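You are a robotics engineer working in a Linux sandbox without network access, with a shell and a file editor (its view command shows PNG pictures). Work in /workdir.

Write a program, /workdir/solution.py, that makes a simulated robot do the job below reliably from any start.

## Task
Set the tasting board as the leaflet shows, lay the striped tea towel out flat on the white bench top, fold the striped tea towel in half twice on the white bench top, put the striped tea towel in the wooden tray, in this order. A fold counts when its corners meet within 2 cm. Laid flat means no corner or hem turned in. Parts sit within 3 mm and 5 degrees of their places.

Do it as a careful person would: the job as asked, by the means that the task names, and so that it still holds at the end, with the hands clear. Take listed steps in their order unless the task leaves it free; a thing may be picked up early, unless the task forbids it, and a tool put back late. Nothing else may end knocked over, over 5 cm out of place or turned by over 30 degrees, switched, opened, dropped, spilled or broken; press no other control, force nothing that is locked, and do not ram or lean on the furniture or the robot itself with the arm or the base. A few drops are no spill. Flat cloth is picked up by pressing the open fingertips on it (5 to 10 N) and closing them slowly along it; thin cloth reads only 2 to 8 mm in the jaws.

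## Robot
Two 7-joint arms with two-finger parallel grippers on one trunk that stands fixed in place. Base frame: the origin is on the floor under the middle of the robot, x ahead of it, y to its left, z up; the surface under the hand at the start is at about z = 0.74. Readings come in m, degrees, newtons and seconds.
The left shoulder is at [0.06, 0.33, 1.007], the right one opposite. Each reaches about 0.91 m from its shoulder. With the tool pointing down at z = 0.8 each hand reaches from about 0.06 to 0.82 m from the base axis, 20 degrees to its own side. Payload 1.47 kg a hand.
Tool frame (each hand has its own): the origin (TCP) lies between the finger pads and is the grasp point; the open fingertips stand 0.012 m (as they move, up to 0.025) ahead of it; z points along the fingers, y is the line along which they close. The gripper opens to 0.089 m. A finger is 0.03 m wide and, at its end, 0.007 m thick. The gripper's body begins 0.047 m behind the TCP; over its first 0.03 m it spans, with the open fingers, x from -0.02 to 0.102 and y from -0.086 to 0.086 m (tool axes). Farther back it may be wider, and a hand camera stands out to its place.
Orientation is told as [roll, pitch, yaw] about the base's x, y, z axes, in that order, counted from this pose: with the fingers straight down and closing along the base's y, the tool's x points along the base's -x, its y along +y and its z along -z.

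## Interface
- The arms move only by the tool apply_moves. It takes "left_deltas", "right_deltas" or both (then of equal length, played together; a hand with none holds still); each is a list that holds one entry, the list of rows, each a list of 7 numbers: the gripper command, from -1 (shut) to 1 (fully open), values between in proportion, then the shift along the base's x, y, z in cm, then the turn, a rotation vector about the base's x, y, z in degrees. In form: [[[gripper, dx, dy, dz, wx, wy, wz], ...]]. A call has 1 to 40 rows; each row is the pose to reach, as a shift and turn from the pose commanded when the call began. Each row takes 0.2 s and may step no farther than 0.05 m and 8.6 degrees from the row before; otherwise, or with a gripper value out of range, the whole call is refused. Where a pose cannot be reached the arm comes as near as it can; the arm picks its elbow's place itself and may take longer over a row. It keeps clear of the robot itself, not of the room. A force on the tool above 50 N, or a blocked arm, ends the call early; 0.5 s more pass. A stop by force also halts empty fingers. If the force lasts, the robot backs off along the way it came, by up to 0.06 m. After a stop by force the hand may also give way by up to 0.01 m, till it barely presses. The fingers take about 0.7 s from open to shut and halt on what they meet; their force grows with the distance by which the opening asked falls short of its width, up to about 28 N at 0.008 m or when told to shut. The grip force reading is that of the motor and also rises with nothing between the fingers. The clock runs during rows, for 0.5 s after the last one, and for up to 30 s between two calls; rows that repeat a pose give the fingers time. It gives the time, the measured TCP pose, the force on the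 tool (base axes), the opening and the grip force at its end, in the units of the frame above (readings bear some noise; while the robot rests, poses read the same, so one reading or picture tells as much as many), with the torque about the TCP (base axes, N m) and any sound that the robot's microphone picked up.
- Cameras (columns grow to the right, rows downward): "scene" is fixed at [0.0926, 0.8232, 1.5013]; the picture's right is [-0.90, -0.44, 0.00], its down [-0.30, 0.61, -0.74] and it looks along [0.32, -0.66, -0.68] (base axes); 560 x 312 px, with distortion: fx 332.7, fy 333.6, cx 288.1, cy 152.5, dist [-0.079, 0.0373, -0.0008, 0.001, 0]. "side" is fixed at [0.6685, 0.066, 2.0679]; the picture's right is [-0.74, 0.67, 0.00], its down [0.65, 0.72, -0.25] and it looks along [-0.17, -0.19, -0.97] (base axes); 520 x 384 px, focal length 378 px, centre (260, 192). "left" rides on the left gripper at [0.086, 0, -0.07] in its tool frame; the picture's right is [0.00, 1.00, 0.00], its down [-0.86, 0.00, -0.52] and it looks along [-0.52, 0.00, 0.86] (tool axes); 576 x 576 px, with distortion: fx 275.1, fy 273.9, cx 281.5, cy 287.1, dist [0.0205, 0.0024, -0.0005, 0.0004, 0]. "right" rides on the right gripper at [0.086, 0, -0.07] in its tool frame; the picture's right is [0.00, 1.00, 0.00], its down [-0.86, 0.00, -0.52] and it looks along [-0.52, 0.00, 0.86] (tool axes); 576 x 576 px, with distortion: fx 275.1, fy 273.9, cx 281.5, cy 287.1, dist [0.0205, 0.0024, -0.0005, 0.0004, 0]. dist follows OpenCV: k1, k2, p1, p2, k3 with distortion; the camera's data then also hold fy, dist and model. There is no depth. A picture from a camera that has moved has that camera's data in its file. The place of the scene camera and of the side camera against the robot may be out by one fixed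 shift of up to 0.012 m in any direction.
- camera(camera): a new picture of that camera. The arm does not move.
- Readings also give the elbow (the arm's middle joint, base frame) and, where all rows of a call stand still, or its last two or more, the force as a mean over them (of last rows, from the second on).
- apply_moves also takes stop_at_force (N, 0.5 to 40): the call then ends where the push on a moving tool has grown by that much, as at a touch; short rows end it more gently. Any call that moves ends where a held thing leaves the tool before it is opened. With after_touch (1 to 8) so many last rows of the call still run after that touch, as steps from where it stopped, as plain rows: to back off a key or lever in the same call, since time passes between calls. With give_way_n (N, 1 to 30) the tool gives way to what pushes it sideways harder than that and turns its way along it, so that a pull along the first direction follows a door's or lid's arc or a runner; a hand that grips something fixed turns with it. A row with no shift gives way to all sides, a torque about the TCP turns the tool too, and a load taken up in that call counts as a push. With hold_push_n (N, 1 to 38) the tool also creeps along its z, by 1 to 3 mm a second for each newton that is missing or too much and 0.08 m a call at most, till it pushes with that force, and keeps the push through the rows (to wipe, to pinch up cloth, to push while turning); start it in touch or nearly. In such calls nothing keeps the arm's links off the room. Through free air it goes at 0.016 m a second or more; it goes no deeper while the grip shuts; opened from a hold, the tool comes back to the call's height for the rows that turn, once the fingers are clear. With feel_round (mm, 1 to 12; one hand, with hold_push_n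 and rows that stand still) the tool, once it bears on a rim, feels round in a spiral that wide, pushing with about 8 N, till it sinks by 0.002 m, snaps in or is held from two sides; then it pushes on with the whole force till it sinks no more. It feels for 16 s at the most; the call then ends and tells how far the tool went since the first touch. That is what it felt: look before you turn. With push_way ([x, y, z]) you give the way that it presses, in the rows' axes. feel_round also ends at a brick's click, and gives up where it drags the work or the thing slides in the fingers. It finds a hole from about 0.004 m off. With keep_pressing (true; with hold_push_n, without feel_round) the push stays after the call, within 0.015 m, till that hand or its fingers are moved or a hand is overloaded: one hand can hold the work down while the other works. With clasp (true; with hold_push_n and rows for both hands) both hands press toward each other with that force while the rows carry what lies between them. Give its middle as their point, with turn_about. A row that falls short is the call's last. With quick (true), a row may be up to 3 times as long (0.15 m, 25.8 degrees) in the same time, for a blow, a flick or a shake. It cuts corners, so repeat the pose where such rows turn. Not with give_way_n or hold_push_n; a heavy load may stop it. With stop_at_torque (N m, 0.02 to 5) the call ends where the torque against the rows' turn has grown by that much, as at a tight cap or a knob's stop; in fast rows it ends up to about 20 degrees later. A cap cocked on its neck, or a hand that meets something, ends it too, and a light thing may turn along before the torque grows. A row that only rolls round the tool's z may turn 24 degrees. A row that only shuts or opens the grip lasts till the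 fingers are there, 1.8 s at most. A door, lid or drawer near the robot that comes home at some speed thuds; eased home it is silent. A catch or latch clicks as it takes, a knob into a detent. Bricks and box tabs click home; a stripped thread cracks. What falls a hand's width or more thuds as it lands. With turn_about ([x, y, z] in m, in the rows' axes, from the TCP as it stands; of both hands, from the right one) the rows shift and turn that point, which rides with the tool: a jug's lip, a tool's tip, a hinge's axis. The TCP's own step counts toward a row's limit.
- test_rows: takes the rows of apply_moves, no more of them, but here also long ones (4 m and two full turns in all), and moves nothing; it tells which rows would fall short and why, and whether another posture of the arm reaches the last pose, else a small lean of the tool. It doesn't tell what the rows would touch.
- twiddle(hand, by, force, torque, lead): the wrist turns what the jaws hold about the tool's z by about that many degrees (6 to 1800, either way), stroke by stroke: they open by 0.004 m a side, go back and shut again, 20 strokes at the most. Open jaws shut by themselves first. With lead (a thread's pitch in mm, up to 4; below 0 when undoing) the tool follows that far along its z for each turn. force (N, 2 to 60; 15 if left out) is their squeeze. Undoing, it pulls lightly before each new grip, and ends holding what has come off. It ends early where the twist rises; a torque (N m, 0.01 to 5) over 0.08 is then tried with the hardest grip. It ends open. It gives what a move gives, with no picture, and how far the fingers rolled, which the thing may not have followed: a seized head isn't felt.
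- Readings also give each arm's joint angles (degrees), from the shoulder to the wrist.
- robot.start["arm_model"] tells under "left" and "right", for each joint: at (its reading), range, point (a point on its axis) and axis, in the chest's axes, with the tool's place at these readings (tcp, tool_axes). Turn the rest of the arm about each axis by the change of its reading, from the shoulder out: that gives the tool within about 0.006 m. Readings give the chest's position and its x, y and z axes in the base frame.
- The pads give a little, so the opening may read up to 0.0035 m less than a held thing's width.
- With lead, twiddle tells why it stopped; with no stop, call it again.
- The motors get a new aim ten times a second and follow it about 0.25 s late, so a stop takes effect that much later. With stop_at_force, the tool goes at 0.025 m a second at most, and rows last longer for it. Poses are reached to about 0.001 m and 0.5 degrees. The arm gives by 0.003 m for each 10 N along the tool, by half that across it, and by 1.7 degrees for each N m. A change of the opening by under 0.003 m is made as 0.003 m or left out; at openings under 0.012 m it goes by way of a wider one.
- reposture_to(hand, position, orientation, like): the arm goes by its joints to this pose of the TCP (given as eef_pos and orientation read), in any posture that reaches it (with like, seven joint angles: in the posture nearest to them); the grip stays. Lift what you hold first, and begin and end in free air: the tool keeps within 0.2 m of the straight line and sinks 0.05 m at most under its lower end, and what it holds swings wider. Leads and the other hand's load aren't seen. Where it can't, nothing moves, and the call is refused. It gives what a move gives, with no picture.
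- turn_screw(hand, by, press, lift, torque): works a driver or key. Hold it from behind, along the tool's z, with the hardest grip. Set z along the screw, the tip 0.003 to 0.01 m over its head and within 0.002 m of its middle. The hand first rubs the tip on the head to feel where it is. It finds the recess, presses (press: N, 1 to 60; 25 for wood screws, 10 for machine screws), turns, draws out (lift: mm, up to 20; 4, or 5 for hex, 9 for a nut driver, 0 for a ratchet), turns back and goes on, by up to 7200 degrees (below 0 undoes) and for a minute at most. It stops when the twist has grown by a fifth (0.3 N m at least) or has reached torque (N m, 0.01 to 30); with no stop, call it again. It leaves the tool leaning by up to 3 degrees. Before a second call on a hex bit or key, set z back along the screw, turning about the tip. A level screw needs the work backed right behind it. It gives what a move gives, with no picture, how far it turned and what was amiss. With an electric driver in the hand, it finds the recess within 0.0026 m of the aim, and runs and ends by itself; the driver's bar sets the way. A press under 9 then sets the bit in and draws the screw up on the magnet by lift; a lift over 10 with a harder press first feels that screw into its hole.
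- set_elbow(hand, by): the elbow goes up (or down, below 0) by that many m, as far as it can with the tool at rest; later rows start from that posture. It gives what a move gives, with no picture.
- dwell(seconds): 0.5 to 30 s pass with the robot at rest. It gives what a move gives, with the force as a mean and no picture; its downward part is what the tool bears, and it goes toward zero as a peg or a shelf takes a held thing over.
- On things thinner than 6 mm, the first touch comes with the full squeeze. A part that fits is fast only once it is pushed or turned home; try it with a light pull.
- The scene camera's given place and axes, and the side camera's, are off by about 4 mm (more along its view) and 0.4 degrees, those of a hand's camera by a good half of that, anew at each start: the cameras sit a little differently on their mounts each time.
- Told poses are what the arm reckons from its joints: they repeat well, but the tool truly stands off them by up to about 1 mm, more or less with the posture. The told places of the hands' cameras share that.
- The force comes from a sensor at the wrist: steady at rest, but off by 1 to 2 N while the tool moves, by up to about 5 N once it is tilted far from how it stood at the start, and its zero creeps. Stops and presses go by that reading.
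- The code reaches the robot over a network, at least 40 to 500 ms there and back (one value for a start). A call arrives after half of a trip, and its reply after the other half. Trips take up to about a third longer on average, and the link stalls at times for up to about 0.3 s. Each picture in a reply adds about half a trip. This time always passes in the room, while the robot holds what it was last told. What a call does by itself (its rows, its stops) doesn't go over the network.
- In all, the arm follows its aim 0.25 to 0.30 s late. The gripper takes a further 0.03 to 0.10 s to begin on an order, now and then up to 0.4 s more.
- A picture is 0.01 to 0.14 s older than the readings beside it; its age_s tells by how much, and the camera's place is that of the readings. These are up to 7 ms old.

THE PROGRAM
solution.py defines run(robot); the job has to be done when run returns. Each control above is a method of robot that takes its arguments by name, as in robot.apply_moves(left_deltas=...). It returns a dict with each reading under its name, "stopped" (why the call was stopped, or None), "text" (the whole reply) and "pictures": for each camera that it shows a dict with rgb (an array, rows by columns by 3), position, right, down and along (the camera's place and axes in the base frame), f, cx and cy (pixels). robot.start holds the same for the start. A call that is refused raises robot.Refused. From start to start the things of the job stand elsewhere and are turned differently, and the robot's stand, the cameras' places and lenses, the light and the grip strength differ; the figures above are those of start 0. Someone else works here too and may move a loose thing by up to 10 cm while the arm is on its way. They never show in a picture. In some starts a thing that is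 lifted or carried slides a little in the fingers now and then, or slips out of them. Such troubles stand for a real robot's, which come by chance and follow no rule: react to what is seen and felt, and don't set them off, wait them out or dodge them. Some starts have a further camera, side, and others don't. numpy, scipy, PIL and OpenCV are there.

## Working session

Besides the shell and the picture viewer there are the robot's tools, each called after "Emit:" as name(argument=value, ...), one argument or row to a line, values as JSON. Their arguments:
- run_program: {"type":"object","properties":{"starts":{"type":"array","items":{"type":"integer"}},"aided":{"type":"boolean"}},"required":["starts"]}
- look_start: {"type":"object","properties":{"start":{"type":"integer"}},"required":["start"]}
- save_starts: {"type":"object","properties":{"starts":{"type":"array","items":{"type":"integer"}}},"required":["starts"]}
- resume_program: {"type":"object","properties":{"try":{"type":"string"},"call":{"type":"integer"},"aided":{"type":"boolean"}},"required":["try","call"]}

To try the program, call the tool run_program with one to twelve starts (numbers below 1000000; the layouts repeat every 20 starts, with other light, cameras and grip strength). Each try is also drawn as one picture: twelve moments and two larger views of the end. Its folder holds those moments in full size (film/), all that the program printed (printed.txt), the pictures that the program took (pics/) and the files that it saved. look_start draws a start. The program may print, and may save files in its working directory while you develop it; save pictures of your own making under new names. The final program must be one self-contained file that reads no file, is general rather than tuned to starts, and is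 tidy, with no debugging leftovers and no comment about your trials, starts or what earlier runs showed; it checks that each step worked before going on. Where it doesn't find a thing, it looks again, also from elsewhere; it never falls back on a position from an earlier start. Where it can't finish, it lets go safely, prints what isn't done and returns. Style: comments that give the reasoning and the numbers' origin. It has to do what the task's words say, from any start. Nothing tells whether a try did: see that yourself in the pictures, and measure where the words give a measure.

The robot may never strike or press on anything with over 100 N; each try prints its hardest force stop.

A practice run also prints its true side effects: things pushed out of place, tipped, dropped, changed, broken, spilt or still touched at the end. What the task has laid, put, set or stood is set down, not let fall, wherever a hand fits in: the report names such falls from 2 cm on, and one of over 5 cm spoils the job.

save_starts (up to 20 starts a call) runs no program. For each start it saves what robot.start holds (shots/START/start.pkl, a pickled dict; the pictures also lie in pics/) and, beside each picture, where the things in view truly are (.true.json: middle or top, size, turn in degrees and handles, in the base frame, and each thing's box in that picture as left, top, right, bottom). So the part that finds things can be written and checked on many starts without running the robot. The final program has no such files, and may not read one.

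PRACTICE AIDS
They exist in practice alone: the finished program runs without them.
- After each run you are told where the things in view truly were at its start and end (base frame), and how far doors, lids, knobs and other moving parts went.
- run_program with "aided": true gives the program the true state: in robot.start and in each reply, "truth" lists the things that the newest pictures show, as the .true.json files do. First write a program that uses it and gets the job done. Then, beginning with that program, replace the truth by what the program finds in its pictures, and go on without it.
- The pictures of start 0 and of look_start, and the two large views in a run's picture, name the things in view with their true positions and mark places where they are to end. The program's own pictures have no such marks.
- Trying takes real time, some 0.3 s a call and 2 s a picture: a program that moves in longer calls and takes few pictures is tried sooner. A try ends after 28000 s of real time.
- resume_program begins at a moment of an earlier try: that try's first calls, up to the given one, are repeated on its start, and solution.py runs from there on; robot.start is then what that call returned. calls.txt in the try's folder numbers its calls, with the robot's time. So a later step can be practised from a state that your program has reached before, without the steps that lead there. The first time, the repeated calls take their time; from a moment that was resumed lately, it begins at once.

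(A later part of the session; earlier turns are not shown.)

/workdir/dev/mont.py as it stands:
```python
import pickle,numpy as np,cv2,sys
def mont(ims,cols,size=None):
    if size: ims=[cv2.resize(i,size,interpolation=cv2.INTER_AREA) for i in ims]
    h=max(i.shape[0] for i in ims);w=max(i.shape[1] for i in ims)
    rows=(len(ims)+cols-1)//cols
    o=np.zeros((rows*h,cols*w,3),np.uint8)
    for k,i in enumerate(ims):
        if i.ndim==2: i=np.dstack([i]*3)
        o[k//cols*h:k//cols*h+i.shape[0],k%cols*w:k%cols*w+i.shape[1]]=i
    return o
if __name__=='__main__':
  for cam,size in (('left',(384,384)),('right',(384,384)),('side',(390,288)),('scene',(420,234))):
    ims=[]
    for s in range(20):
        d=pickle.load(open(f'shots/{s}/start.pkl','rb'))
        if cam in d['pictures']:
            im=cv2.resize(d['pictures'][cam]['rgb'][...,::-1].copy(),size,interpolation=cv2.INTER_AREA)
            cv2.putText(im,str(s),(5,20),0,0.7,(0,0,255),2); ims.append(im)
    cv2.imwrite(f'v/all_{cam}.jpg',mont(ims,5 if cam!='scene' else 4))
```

```bash
cd /workdir && ls && ls src dev runs && cat src/10_motion.py
```

```text
dev
pics
runs
shots
solution.py
src
start0
v
dev:
base0.py
dbg.py
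draw.py
kin.py
ld.py
mont.py
ov.py
t_tips.py
vw.py
x1.py
x2.py
x3.py
x_common.py

runs:
002_start0
003_start0
004_start0
004_start11
004_start13
004_start14
004_start2
004_start5
004_start7
004_start9
005_start14
005_start2
005_start5
005_start9
006_start6

src:
10_motion.py
20_camera.py
50_towel_see.py
import numpy as np
import cv2
from scipy.optimize import least_squares
from scipy.spatial.transform import Rotation

HANDS = ("left", "right")
SHOULDER = {"left": np.array([0.06, 0.33]), "right": np.array([0.06, -0.33])}
TOOL_DOWN = np.diag([-1.0, 1.0, -1.0])   # tool axes (columns) at orientation 0, 0, 0
FULL_GAP = 0.089


class Failed(Exception):
    """A step that could not be done, even after its retries."""


def unit(v):
    v = np.asarray(v, float)
    return v / max(np.linalg.norm(v), 1e-9)


def heading(v):
    return np.degrees(np.arctan2(v[1], v[0]))


def direction(degrees):
    return np.array([np.cos(np.radians(degrees)), np.sin(np.radians(degrees))])


def left_of(v):
    return np.array([-v[1], v[0]])


def wrap(degrees):
    return (degrees + 180.0) % 360.0 - 180.0


def dist(a, b):
    return float(np.linalg.norm(np.asarray(a, float) - b))


class Pose:
    """A hand's place, yaw, lean and opening.

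    The yaw is not wrapped, so that it also says which way round the wrist turns. The lean is
    a level vector: the way in which the fingertips swing out of the vertical, in degrees.
    """

    def __init__(self, xy, z, yaw, lean=(0.0, 0.0), gap=FULL_GAP):
        self.xy = np.array(xy[:2], float)
        self.z, self.yaw, self.gap = float(z), float(yaw), float(gap)
        self.lean = np.array(lean, float)

    def but(self, **changes):
        fields = dict(xy=self.xy, z=self.z, yaw=self.yaw, lean=self.lean, gap=self.gap)
        return Pose(**{**fields, **changes})

    def toward(self, other, t):
        return Pose(*(a + t * (b - a) for a, b in zip(self._fields(), other._fields())))

    def _fields(self):
        return self.xy, self.z, self.yaw, self.lean, self.gap

    @property
    def pos(self):
        return np.array([*self.xy, self.z])

    @property
    def rot(self):
        tilt = Rotation.from_rotvec([self.lean[1], -self.lean[0], 0.0], degrees=True)
        return tilt * Rotation.from_euler("z", self.yaw, degrees=True)

    @property
    def axes(self):
        return self.rot.as_matrix() @ TOOL_DOWN


def mid_yaw(hand, xy):
    """The yaw at which the last joint is mid-range: the camera side faces away from the shoulder."""
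    return 180.0 + heading(np.asarray(xy[:2]) - SHOULDER[hand])


def wind(hand, xy, yaw):
    """The same yaw, wound so that the last joint has it within its range."""
    return mid_yaw(hand, xy) + wrap(yaw - mid_yaw(hand, xy))


def hand_balls(hand, pose):
    """Balls (x, y, z, radius) that cover a hand, its wrist and the near part of its forearm."""
    jaw = pose.gap / 2
    # In tool axes, from the gripper's data and from side views of one hand by the other.
    balls = [(0.093, 0, -0.085, 0.022), (0.06, 0, -0.11, 0.014),      # camera and stalk
             (-0.04, 0, -0.105, 0.026),                               # box on the back
             (0, 0, -0.18, 0.045), (0, 0, -0.25, 0.055)]              # wrist
    for side in (1, -1):
        balls += [(0, side * (jaw + 0.005), 0.003, 0.018), (0, side * (jaw + 0.012), -0.035, 0.02),
                  (0, side * (jaw + 0.027), -0.07, 0.018),            # finger and knuckle
                  (0, side * 0.028, -0.076, 0.03), (0, side * 0.018, -0.13, 0.04)]   # body
    balls = np.array(balls)
    balls[:, :3] = pose.pos + balls[:, :3] @ pose.axes.T
    # The forearm comes from the shoulder's side and passes the wrist on its right.
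    back = np.append(unit(SHOULDER[hand] - balls[4, :2]), 0.0)
    right, up = np.append(left_of(back), 0.0), np.array([0.0, 0.0, 1.0])
    arm = [balls[4, :3] + b * back + r * right + u * up
           for b, r, u in ((0.076, 0, 0), (0.076, 0.05, 0), (0.16, 0.04, 0.04), (0.24, 0, 0.07))]
    return np.vstack([balls, np.column_stack([arm, np.full(len(arm), 0.052)])])


def room_between(left, right):
    """The narrowest gap between the two hands at these poses."""
    a, b = hand_balls("left", left), hand_balls("right", right)
    return (np.linalg.norm(a[:, None, :3] - b[:, :3], axis=2) - a[:, None, 3] - b[:, 3]).min()


def stretch(hand, pose):
    """How far the wrist's bend is from the shoulder; 0.645 m at most for a straight arm."""
    wrist = pose.pos - 0.247 * pose.axes[:, 2]
    return np.linalg.norm(wrist - np.append(SHOULDER[hand], 1.007)) - 0.076


class Arms:
    """Absolute moves on top of the robot's relative rows."""

    def __init__(self, robot):
        self.robot = robot
        self.reply = robot.start
        self.pose = {h: self.measured(h) for h in HANDS}

    def measured(self, hand):
        pos = self.reply[hand + "_eef_pos"]
        rot = Rotation.from_euler("xyz", self.reply[hand + "_orientation"], degrees=True)
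        fingers = rot.apply([0.0, 0.0, -1.0])
        lean = unit(fingers[:2]) * np.degrees(np.arccos(np.clip(-fingers[2], -1, 1)))
        yaw = (Pose(pos, 0, 0, lean).rot.inv() * rot).as_euler("xyz", degrees=True)[2]
        # The last joint's reading tells the winding; the two arms count it in mirrored senses.
        joint = self.reply[hand + "_joint angles"][6] * (1 if hand == "left" else -1)
        near = mid_yaw(hand, pos) + joint
        return Pose(pos, pos[2], near + wrap(yaw - near), lean, self.gap(hand))

    def gap(self, hand):
        return self.reply[hand + "_finger_gap"]

    def force(self, hand):
        return np.array(self.reply.get(hand + "_mean force") or self.reply[hand + "_force"])

    def _rows(self, paths):
        args = {}
        for hand, path in paths.items():
            start, rows, last = self.pose[hand], [], np.zeros(3)
            for pose in path:
                turn = (pose.rot * start.rot.inv()).as_rotvec(degrees=True)
                other = turn - 360.0 * unit(turn)   # the same turn, told the long way round
                last = turn if dist(turn, last) <= dist(other, last) else other
                grip = np.clip(2 * pose.gap / FULL_GAP - 1, -1, 1)
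                rows.append([float(v) for v in (grip, *(100 * (pose.pos - start.pos)), *last)])
            args[hand + "_deltas"] = [rows]
        return args

    def play(self, paths, **options):
        """Plays one pose a row for each hand. True if every hand got to its last pose."""
        count = len(next(iter(paths.values())))
        for first in range(0, count, 40):
            part = {h: p[first:first + 40] for h, p in paths.items()}
            self.reply = self.robot.apply_moves(**self._rows(part), **options)
            arrived = self.reply["stopped"] is None
            for hand, path in part.items():
                want, got = path[-1], self.measured(hand)
                # The hand trails its aim by up to 3 mm as a call ends; more means that the
                # robot has dropped the aim, and its rows then count from where the hand is.
                off = (dist(want.pos, got.pos) > 0.005
                       or (want.rot * got.rot.inv()).magnitude() > np.radians(3))
                if off or self.reply["stopped"] or "hold_push_n" in options:
                    want = got.but(gap=want.gap)
                self.pose[hand] = want
                arrived = arrived and not off
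            if not arrived:
                return False
        return True

    def trace(self, ways, step=0.04, turn=8.0, rest=0):
        """Rows through each hand's waypoints, the hands in step, easing in and out."""
        ways = {h: [self.pose[h]] + (w if isinstance(w, list) else [w]) for h, w in ways.items()}
        legs = len(next(iter(ways.values()))) - 1
        cost = [max(max(dist(w[i].pos, w[i + 1].pos) / step,
                        (abs(w[i].yaw - w[i + 1].yaw) + dist(w[i].lean, w[i + 1].lean)) / turn,
                        1e-3) for w in ways.values()) for i in range(legs)]
        marks = np.concatenate([[0.0], np.cumsum(cost)])
        count = int(np.ceil(marks[-1])) + (1 if marks[-1] > 0.5 else 0)
        speed = np.ones(count)
        speed[[0, -1]] = 0.5
        stations = np.interp(np.cumsum(speed) / speed.sum() * marks[-1], marks, range(legs + 1))
        paths = {}
        for hand, w in ways.items():
            legs_at = np.minimum(stations.astype(int), legs - 1)
            path = [w[i].toward(w[i + 1], s - i).but(gap=w[i + 1].gap)
                    for i, s in zip(legs_at, stations)]
            paths[hand] = path + [path[-1]] * rest
        return paths

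    def move(self, ways, step=0.04, turn=8.0, rest=0, **options):
        return self.play(self.trace(ways, step, turn, rest), **options)

    def can(self, ways):
        """Whether the arms would follow these waypoints; nothing moves."""
        paths = self.trace(ways, step=0.08, turn=20.0)
        reply = self.robot.test_rows(**self._rows({h: p[:40] for h, p in paths.items()}))
        return "fall short" not in reply["text"]

    def picture(self, camera):
        self.reply = {**self.reply, **self.robot.camera(camera=camera)}
        return self.reply["pictures"][camera]
```

```bash
cd /workdir && cat src/20_camera.py src/50_towel_see.py
```

```text
# ---------------------------------------------------------------------------- pictures

def project(pic, points):
    """Pixels of base-frame points (OpenCV's lens model); NaN behind the camera."""
    d = np.asarray(points, float) - pic["position"]
    depth = d @ pic["along"]
    depth = np.where(depth > 1e-3, depth, np.nan)
    x, y = (d @ pic["right"]) / depth, (d @ pic["down"]) / depth
    if pic.get("dist") is not None:
        k1, k2, p1, p2, k3 = pic["dist"]
        r2 = x * x + y * y
        gain = 1 + r2 * (k1 + r2 * (k2 + r2 * k3))
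        x, y = (x * gain + 2 * p1 * x * y + p2 * (r2 + 2 * x * x),
                y * gain + p1 * (r2 + 2 * y * y) + 2 * p2 * x * y)
    return np.stack([pic["cx"] + pic["f"] * x, pic["cy"] + pic.get("fy", pic["f"]) * y], -1)


def unobstructed(uv):
    """Pixels of a hand camera that the open fingers and the gripper's body leave free."""
    u, v = uv[..., 0], uv[..., 1]
    return (u > 1) & (u < 574) & (v > 1) & ((v < 330) | ((u > 192) & (u < 374) & (v < 495)))


class Plan:
    """A hand camera's picture redrawn as seen from straight above, true to scale at height z.

    Rows run along x and columns along y.
    """

    def __init__(self, pic, low, high, z, cell=0.001):
        self.low, self.cell = np.array(low, float), cell
        xs, ys = (np.arange(a, b, cell) for a, b in zip(low, high))
        self.xy = np.stack(np.meshgrid(xs, ys, indexing="ij"), -1)
        uv = project(pic, np.dstack([self.xy, np.full(self.xy.shape[:2], z)]))
        uv = np.nan_to_num(uv, nan=-9.0).astype(np.float32)
        self.seen = unobstructed(uv)
        self.rgb = cv2.remap(pic["rgb"].astype(np.float32), uv[..., 0], uv[..., 1],
                             cv2.INTER_LINEAR, borderMode=cv2.BORDER_REPLICATE)

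    def sample(self, image, xy):
        """The image's values at base-frame places, from the nearest cell."""
        index = np.rint((np.asarray(xy) - self.low) / self.cell).astype(int)
        return image[np.clip(index[..., 0], 0, image.shape[0] - 1),
                     np.clip(index[..., 1], 0, image.shape[1] - 1)]

    def disc(self, diameter):
        size = 2 * int(diameter / self.cell / 2) + 1
        return cv2.getStructuringElement(cv2.MORPH_ELLIPSE, (size, size))

    def closed(self, mask, diameter):
        return cv2.morphologyEx(mask.astype(np.uint8), cv2.MORPH_CLOSE, self.disc(diameter)) > 0

    def opened(self, mask, diameter):
        return cv2.morphologyEx(mask.astype(np.uint8), cv2.MORPH_OPEN, self.disc(diameter)) > 0

    def outlines(self, mask):
        """Each blob's outline in base-frame metres, the largest blob first."""
        found, _ = cv2.findContours(mask.astype(np.uint8), cv2.RETR_EXTERNAL, cv2.CHAIN_APPROX_NONE)
        found = sorted(found, key=cv2.contourArea, reverse=True)
        return [self.low + self.cell * c[:, 0, ::-1] for c in found]

    def filled(self, outline):
        mask = np.zeros(self.seen.shape, np.uint8)
        cells = np.rint((outline - self.low) / self.cell).astype(np.int32)[:, ::-1]
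        return cv2.fillPoly(mask, [np.ascontiguousarray(cells)], 1) > 0

    def balanced(self):
        """The colours divided by the bench top's, which takes out the light and the colour cast.

        The top is the commonest bright, nearly grey thing in any view of the bench.
        """
        pixels = self.rgb[self.seen][::7] + 1.0
        bright = pixels[pixels.sum(1) >= np.percentile(pixels.sum(1), 60)]
        tint = bright[:, 2] / bright[:, 0]
        grey = bright[(tint > 0.6) & (tint < 1.25)]
        return (self.rgb + 1.0) / np.median(grey if len(grey) > 20 else bright, axis=0)


def area_of(outline):
    return cv2.contourArea(outline.astype(np.float32))


# ---------------------------------------------------------------------------- seeing the towel

# The towel, measured lying flat: the stripes run along its length; each edge band is blue.
TOWEL_LENGTH, TOWEL_WIDTH = 0.33, 0.282
STRIPE_PERIOD, WHITE_STRIPE, EDGE_BANDS = 0.038, 0.0125, (0.026, 0.016)


class Tip:
    """A point that sticks out of the towel's outline.

    match is near 1 where the stripes round it are those of a corner lying open.
    """

    def __init__(self, xy, inward, match, along=None, band=None):
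        self.xy, self.inward, self.match, self.along, self.band = xy, inward, match, along, band


class TowelView:
    """The towel's blue stripes and outline in a plan of the bench."""

    def __init__(self, plan):
        self.plan = plan
        colour = plan.balanced()
        # Lit folds still have twice as much blue as red; the bluest shadows have 1.3 times.
        blue = (colour[..., 2] > 1.6 * colour[..., 0]) & (colour[..., 2] > 0.25) & plan.seen
        blue = plan.opened(blue, 0.003)
        blobs = plan.outlines(plan.closed(blue, 0.031))   # bridges the white stripes
        self.found = bool(blobs) and area_of(blobs[0]) > 0.002
        if self.found:
            self.outline = blobs[0]
            self.mask = plan.filled(self.outline)
            self.blue = blue & self.mask
            self.area = area_of(self.outline)
            self.centre = plan.xy[self.mask].mean(0)
            hidden = np.pad(~plan.seen[1:-1, 1:-1], 1, constant_values=True)
            self.whole = not (cv2.dilate(hidden.astype(np.uint8), plan.disc(0.007))[self.mask]).any()

    def tips(self):
        """The outline's convex points, each tried against the pattern of a corner."""
        line, reach = self.outline, int(0.024 / self.plan.cell)
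        chord = (np.roll(line, reach, 0) + np.roll(line, -reach, 0)) / 2
        jut = np.linalg.norm(chord - line, axis=1) * self.plan.sample(self.mask, chord)
        tips = []
        for i in np.argsort(-jut):
            if jut[i] < 0.0075:
                break
            if all(dist(line[i], t.xy) > 0.022 for t in tips):
                tips.append(self._as_corner(line[i], unit(chord[i] - line[i])))
        return tips

    def _as_corner(self, xy, inward):
        # A patch of 45 by 62 mm from the corner on takes in the edge band, the first white
        # stripe and part of the next blue one; a 10 mm margin round it has to be bare bench.
        u, v = (a.ravel() for a in np.meshgrid(np.arange(-0.0085, 0.045, 0.003),
                                               np.arange(-0.0085, 0.062, 0.003)))
        shifts = np.stack(np.meshgrid(*[np.arange(-0.004, 0.0041, 0.002)] * 2), -1).reshape(-1, 2)
        best = Tip(xy, inward, 0.0)
        for band in EDGE_BANDS:
            inside = (u > 0) & (v > 0)
            stripe = inside & ((v < band) | ((v - band) % STRIPE_PERIOD > WHITE_STRIPE))
            parts = (stripe, inside & ~stripe, (u < 0) & (v > 0), v < 0)
            for side in (1, -1):
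                for turn in np.arange(-28.0, 29.0, 4.0):
                    along = direction(heading(inward) - 45 * side + turn)
                    across = side * left_of(along)
                    patch = np.outer(u, along) + np.outer(v, across)
                    right = self.plan.sample(self.blue, xy + shifts[:, None] + patch) == stripe
                    score = np.prod([right[:, part].mean(1) for part in parts], axis=0)
                    k = np.argmax(score)
                    if score[k] > best.match:
                        best = Tip(xy + shifts[k], unit(along + across), score[k], along, band)
        return best if best.match > 0.5 else Tip(xy, inward, best.match)
```

```bash
cd /workdir && cat dev/dbg.py dev/draw.py dev/x3.py dev/vw.py dev/ld.py
```

```text
# ---------------- development only ----------------
import time as _time, pickle as _pickle
_T0=_time.time(); _LOG=[]; _N=[0]
def log(*a):
    with open('log.txt','a') as f: f.write(' '.join(np.array2string(x,precision=4,suppress_small=True) if isinstance(x,np.ndarray) else (f'{x:.4g}' if isinstance(x,float) else str(x)) for x in a)+'\n')
def truth(r,name): return [t for t in (r.get('truth') or []) if t['name']==name]
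class Spy:
    def __init__(s,robot):
        s.r=robot; s.start=robot.start; s.Refused=robot.Refused; s.n=0; s.truth=robot.start.get('truth')
    def __getattr__(s,name):
        f=getattr(s.r,name)
        def g(**kw):
            r=f(**kw); s.n+=1
            if r.get('truth'): s.truth=r['truth']
            if name=='camera':
                c=kw['camera']; p=r['pictures'][c]
                _pickle.dump({'pic':{k:v for k,v in p.items() if k!='rgb'},'truth':r.get('truth'),'r':{k:v for k,v in r.items() if k not in('pictures','truth','text')}},open(f'c{s.n:03d}_{c}.pkl','wb'))
                log(f'  #{s.n} camera {c}')
            elif name=='test_rows':
                if 'fall short' in r['text']: log(f'  #{s.n} test',r['text'][:260])
            else:
                hs=[h for h in HANDS if h+'_deltas' in kw] or ([kw['hand']] if 'hand' in kw else [])
                extra=[l for l in r['text'].split('\n') if not l.startswith(('clock','left_','right_','chest','left joints','right joints'))]
                o={k:v for k,v in kw.items() if 'deltas' not in k}
                t=truth(r,'striped tea towel')
                log(f"  #{s.n} {r['clock']:.1f}s/{_time.time()-_T0:.0f} {name[:5]}",o or '',*[f"{h[0]} n{len(kw.get(h+'_deltas',[[]])[0])} {r[h+'_eef_pos']} {r[h+'_orientation']} F{r.get(h+'_mean force') or r[h+'_force']} g{r[h+'_finger_gap']}/{r[h+'_gripper_force']} J{[int(j) for j in r[h+'_joint angles']]}" for h in hs],*[e[:230] for e in extra], ('\n        T '+str(t[0]['own_corners'])+' '+str(t[0]['lies_open'])+' '+str(t[0]['top_z'])) if t and globals().get('LOGT') else '')
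            return r
        return g
def draw_view(V,tips=(),C=None,extra=()):
    P=V.plan; o=np.clip(P.rgb,0,255).astype(np.uint8)[...,::-1].copy(); o[~P.seen]//=2
    o=np.ascontiguousarray(o[::-1,::-1]); H,W=o.shape[:2]
    px=lambda q:(int(W-1-(q[1]-P.low[1])/P.cell),int(H-1-(q[0]-P.low[0])/P.cell))
    if V.found: cv2.polylines(o,[np.array([px(q) for q in V.outline[::3]])],True,(0,255,255),1)
    for t in tips:
        cv2.line(o,px(t.xy),px(t.xy+0.015*t.inward),(0,255,0),1); cv2.putText(o,f'{100*t.match:.0f}',px(t.xy-0.016*t.inward+[-.004,.008]),0,0.42,(0,110,0) if t.match<0.7 else (200,0,200),1)
    if C is not None:
        for k,c in enumerate(C): cv2.circle(o,px(c),3,(0,0,255),-1); cv2.putText(o,str(k),px(c),0,0.5,(0,0,255))
    for q in extra: cv2.circle(o,px(q),10,(255,255,255),2)
    return o
LOGT=True
BENCH=0.74
def fit_reach(h,p):
    for k in range(0,41,2):
        q=p.but(lean=p.lean+k*unit(p.xy-SHOULDER[h]))
        if stretch(h,q)<0.622: return q
    return q
class X:
    def __init__(s,robot):
        s.A=Arms(Spy(robot)); s.k=0
        s.bx,s.by=truth(robot.start,'white bench top')[0]['top'][:2]
        s.edge=s.bx-0.34
        s.rng=np.random.default_rng(int(robot.start['pictures']['left']['rgb'].sum())%9973)
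    def corners(s): return np.array(truth({'truth':s.A.robot.truth},'striped tea towel')[0]['own_corners'])
    def go(s,ways,**kw):
        A=s.A
        P=A.trace(ways,step=0.04)
        n=len(next(iter(P.values()))); m=min(room_between(*[P[h][i] if h in P else A.pose[h] for h in HANDS]) for i in range(n))
        if m<0.005: log('!!! ROOM',m)
        if m<-0.01: raise Failed('room')
        return A.move(ways,**kw)
    def look(s,z=0.743):
        A=s.A; bx,by=s.bx,s.by
        s.go({h:fit_reach(h,A.pose[h].but(z=max(A.pose[h].z,0.86))) for h in HANDS})
        s.go({'left':Pose([0.36,0.33],1.0,270)}) if s.k==0 else None
        s.go({'right':Pose([s.edge+0.22,by-0.09],1.1,90),'left':Pose([0.36,0.33],1.0,270)},rest=1,step=0.048)
        p=A.picture('right'); V=TowelView(Plan(p,(s.edge-0.01,by-0.26),(s.edge+0.49,by+0.22),z)); V.T=V.tips()
        s.V=V; s.k+=1; s.C=s.corners(); s.save()
        return V
    def save(s,extra=(),txt=''):
        o=draw_view(s.V,s.V.T,s.C,extra); cv2.putText(o,txt,(3,490),0,0.5,(0,0,0)); cv2.imwrite(f'o{s.k}.png',o)
    def pinch(s,G,push=6):
        A=s.A
        ok=s.go({h:p.but(z=0.772) for h,p in G.items()})
        s.go({h:p.but(z=0.762) for h,p in G.items()},step=0.01,rest=2)
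        dz={h:np.clip((A.force(h)[2]-push)*0.0003,-0.003,0.004) for h in G}
        A.play({h:[A.pose[h].but(z=A.pose[h].z+dz[h])]+[A.pose[h].but(z=A.pose[h].z+dz[h]+0.0005,gap=g) for g in (p.gap/2,0,0)] for h,p in G.items()})
    def drag1(s,e):
        A=s.A; by=s.by
        p=Pose(e,0.86,90 if s.k>1 else 20,gap=0.07)
        p=p.but(yaw=max(p.yaw,mid_yaw('right',e)-160))
        s.go({'right':[p,p.but(z=0.77)]}); A.play({'right':[p.but(z=0.77,gap=0)]*2})
        p=p.but(gap=0,yaw=90)
        s.go({'right':[p.but(z=0.9),p.but(xy=[s.edge+0.04,by-0.04],z=1.16)]},rest=2)
        s.go({'right':[p.but(xy=[s.edge+0.05,by-0.04],z=1.11),fit_reach('right',p.but(xy=[s.edge+0.38,by-0.05],z=0.83)),fit_reach('right',p.but(xy=[s.edge+0.41,by-0.05],z=0.79))]},step=0.035)
        A.play({'right':[A.pose['right'].but(gap=0.06)]})
    def plan(s,V,depth,side,gap):
        best=None
        for a in V.T:
            for b in V.T:
                d=dist(a.xy,b.xy); u=unit(a.xy-b.xy)
                if not 0.10<d<0.35 or u[1]<0.3: continue
                sc=sum(np.clip((t.match-0.4)/0.4,0,1)-2.5*(t.xy[0]-V.centre[0]) for t in (a,b))+3*min(d,0.3)
                if best and sc<best[0]: continue
                def spot(t,o):
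                    n=left_of(u)*np.sign(left_of(u)@t.inward)
                    if t.inward@o>0.35 and t.inward@n>0.35: return t.xy+side*o+depth*n
                    return t.xy+0.017*t.inward
                pa,pb=spot(a,-u),spot(b,u)
                for ln in (0,8,16,24):
                    G={'left':Pose(pa,0.765,wind('left',pa,heading(u)+180),-u*ln,gap),'right':Pose(pb,0.765,wind('right',pb,heading(u)),u*ln,gap)}
                    if max(abs(G[h].yaw-mid_yaw(h,G[h].xy)) for h in HANDS)>172: break
                    if max(stretch(h,G[h]) for h in HANDS)>0.63: break
                    if room_between(G['left'],G['right'])>0.02: best=(sc,G,ln); break
        return best
    def two(s,G,ln,var):
        A=s.A; by=s.by; u=unit(G['left'].xy-G['right'].xy); d=dist(G['left'].xy,G['right'].xy)
        out={'left':u,'right':-u}
        s.go({'right':fit_reach('right',G['right'].but(xy=G['right'].xy-0.05*u,z=0.9))},step=0.048)
        s.go({'left':fit_reach('left',G['left'].but(xy=G['left'].xy+0.05*u,z=0.9))},step=0.048)
        s.go({h:G[h].but(z=0.81) for h in HANDS})
        s.pinch(G)
        c=np.array([s.edge+0.07,by-0.04])
        def P(x,z,d,gap=0,lean=0):
            l=np.clip(ln*(0.2-d)/max(0.2-d0,0.01),0,ln)
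            return {'left':fit_reach('left',Pose([x,c[1]+d/2],z,270,(lean,-l),gap=gap)),'right':fit_reach('right',Pose([x,c[1]-d/2],z,90,(lean,l),gap=gap))}
        d0=d; H=P(c[0],1.15,d)
        s.go({h:[fit_reach(h,A.pose[h].but(z=0.83)),H[h]] for h in HANDS},step=0.035,rest=2)
        log('gaps',A.gap('left'),A.gap('right'))
        s.go(P(c[0],1.15,0.37),stop_at_force=3.0)
        d=dist(A.pose['left'].xy,A.pose['right'].xy)-0.002; log('span',d); s.span=d
        hang=0.265 if d>0.275 else 0.315
        top=0.765+hang
        e=s.edge
        if var['lay']=='edge' and e>0.28:
            W=[P(e-0.035,top+0.03,d),P(e-0.035,top-0.12,d),P(e+0.12,top-0.17,d),P(e+0.30,0.79,d),P(e+0.34,0.770,d)]
        elif var['lay']=='swing':
            W=[P(e+0.12,top+0.04,d),P(e,top+0.02,d),P(e+0.10,top-0.05,d),P(e+0.33,0.79,d),P(e+0.365,0.770,d)]
        else:
            W=[P(e,top+0.02,d),P(e+0.10,top-0.05,d),P(e+0.33,0.79,d),P(e+0.365,0.770,d)]
        if var['lay']!='swing': s.go(W[0],rest=3); W=W[1:]
        s.go({h:[w[h] for w in W] for h in HANDS},step=0.048 if var['lay']=='swing' else 0.03)
        log('before release',s.corners())
        r=var['rel']; p=dict(A.pose)
        if r=='press':
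            A.play({h:[p[h].but(z=0.765)]*2+[p[h].but(z=0.764,gap=0.02),p[h].but(z=0.7635,gap=0.04)] for h in HANDS})
        elif r=='brush':
            A.play({h:[p[h].but(gap=0.03)]+[fit_reach(h,p[h].but(z=0.768,gap=0.03,xy=p[h].xy+[k*0.012,0])) for k in (1,2,3,4)] for h in HANDS})
        else:
            A.play({h:[p[h].but(gap=0.05)] for h in HANDS})
def run(robot):
    x=X(robot); A=x.A; rng=x.rng
    V=x.look(0.755); pts=V.plan.xy[V.mask]
    x.drag1(pts[pts[:,0]<np.percentile(pts[:,0],0.5)+0.05].mean(0))
    for it in range(4):
        V=x.look()
        depth,gap=[(0.010,0.03),(0.015,0.04),(0.005,0.035),(0.02,0.03)][rng.integers(4)]
        var=dict(lay=['bench','edge','swing'][rng.integers(3)],rel=['press','brush','open'][rng.integers(3)])
        b=x.plan(V,depth,0.013,gap); log('=== it',it,var,depth,gap)
        if b is None:
            t=min(V.T,key=lambda t:t.xy[0]); x.save([t.xy],'one'); x.drag1(t.xy+0.015*t.inward); continue
        x.span=0
        x.two(b[1],b[2],var)
        x.save([g.xy for g in b[1].values()],f"{var['lay']} {var['rel']} d{depth} g{gap} span {x.span:.3f}")
    x.look()
#!/usr/bin/env python3
"""vw.py RUN cols scale names... -> v/a.jpg"""
import cv2,sys,glob,os,re
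sys.path.insert(0,'/workdir/dev')
from mont import mont
runs=[]
for a in sys.argv[1].split(','):
    runs+=sorted(glob.glob('/workdir/runs/'+a+('' if '_start' in a else '_*')),key=lambda r:int(re.findall(r'start(\d+)',r)[0]))
cols=int(sys.argv[2]); sc=float(sys.argv[3])
ims=[]
for run in runs:
  for n in sys.argv[4:]:
    for f in sorted(glob.glob(run+'/'+n+'.png')+glob.glob(run+'/'+n+'.jpg')):
        im=cv2.resize(cv2.imread(f),None,fx=sc,fy=sc,interpolation=cv2.INTER_AREA if sc<1 else cv2.INTER_CUBIC)
        cv2.putText(im,re.findall(r'start(\d+)',run)[0]+' '+os.path.basename(f)[:-4],(3,14),0,0.5,(0,0,255),1); ims.append(im)
cv2.imwrite(os.environ.get('O','/workdir/v/a.jpg'),mont(ims,cols),[1,88])
import pickle,glob,json,cv2,numpy as np,os,re
def load_run(run):
    """list of (n,cam,pic,meta) in order"""
    out=[]
    pk=sorted(glob.glob(run+'/c[0-9]*_*.pkl'),key=lambda f:int(re.findall(r'/c(\d+)_',f)[0]))
    pics=sorted([f for f in glob.glob(run+'/pics/*.png') if not os.path.basename(f).startswith('000_')],key=lambda f:int(os.path.basename(f).split('_')[0]))
    J=[(f,json.load(open(f[:-4]+'.json'))) for f in pics]; j=0
    for f in pk:
        d=pickle.load(open(f,'rb')); cam=f[:-4].split('_')[-1]; p=d['pic']
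        while j<len(J) and not (J[j][0].endswith(cam+'.png') and np.allclose(J[j][1]['position'],p['position'],atol=2e-4)): j+=1
        if j==len(J): break
        p['rgb']=cv2.imread(J[j][0])[...,::-1].copy(); j+=1
        out.append((int(re.findall(r'/c(\d+)_',f)[0]),cam,p,d))
    return out
```

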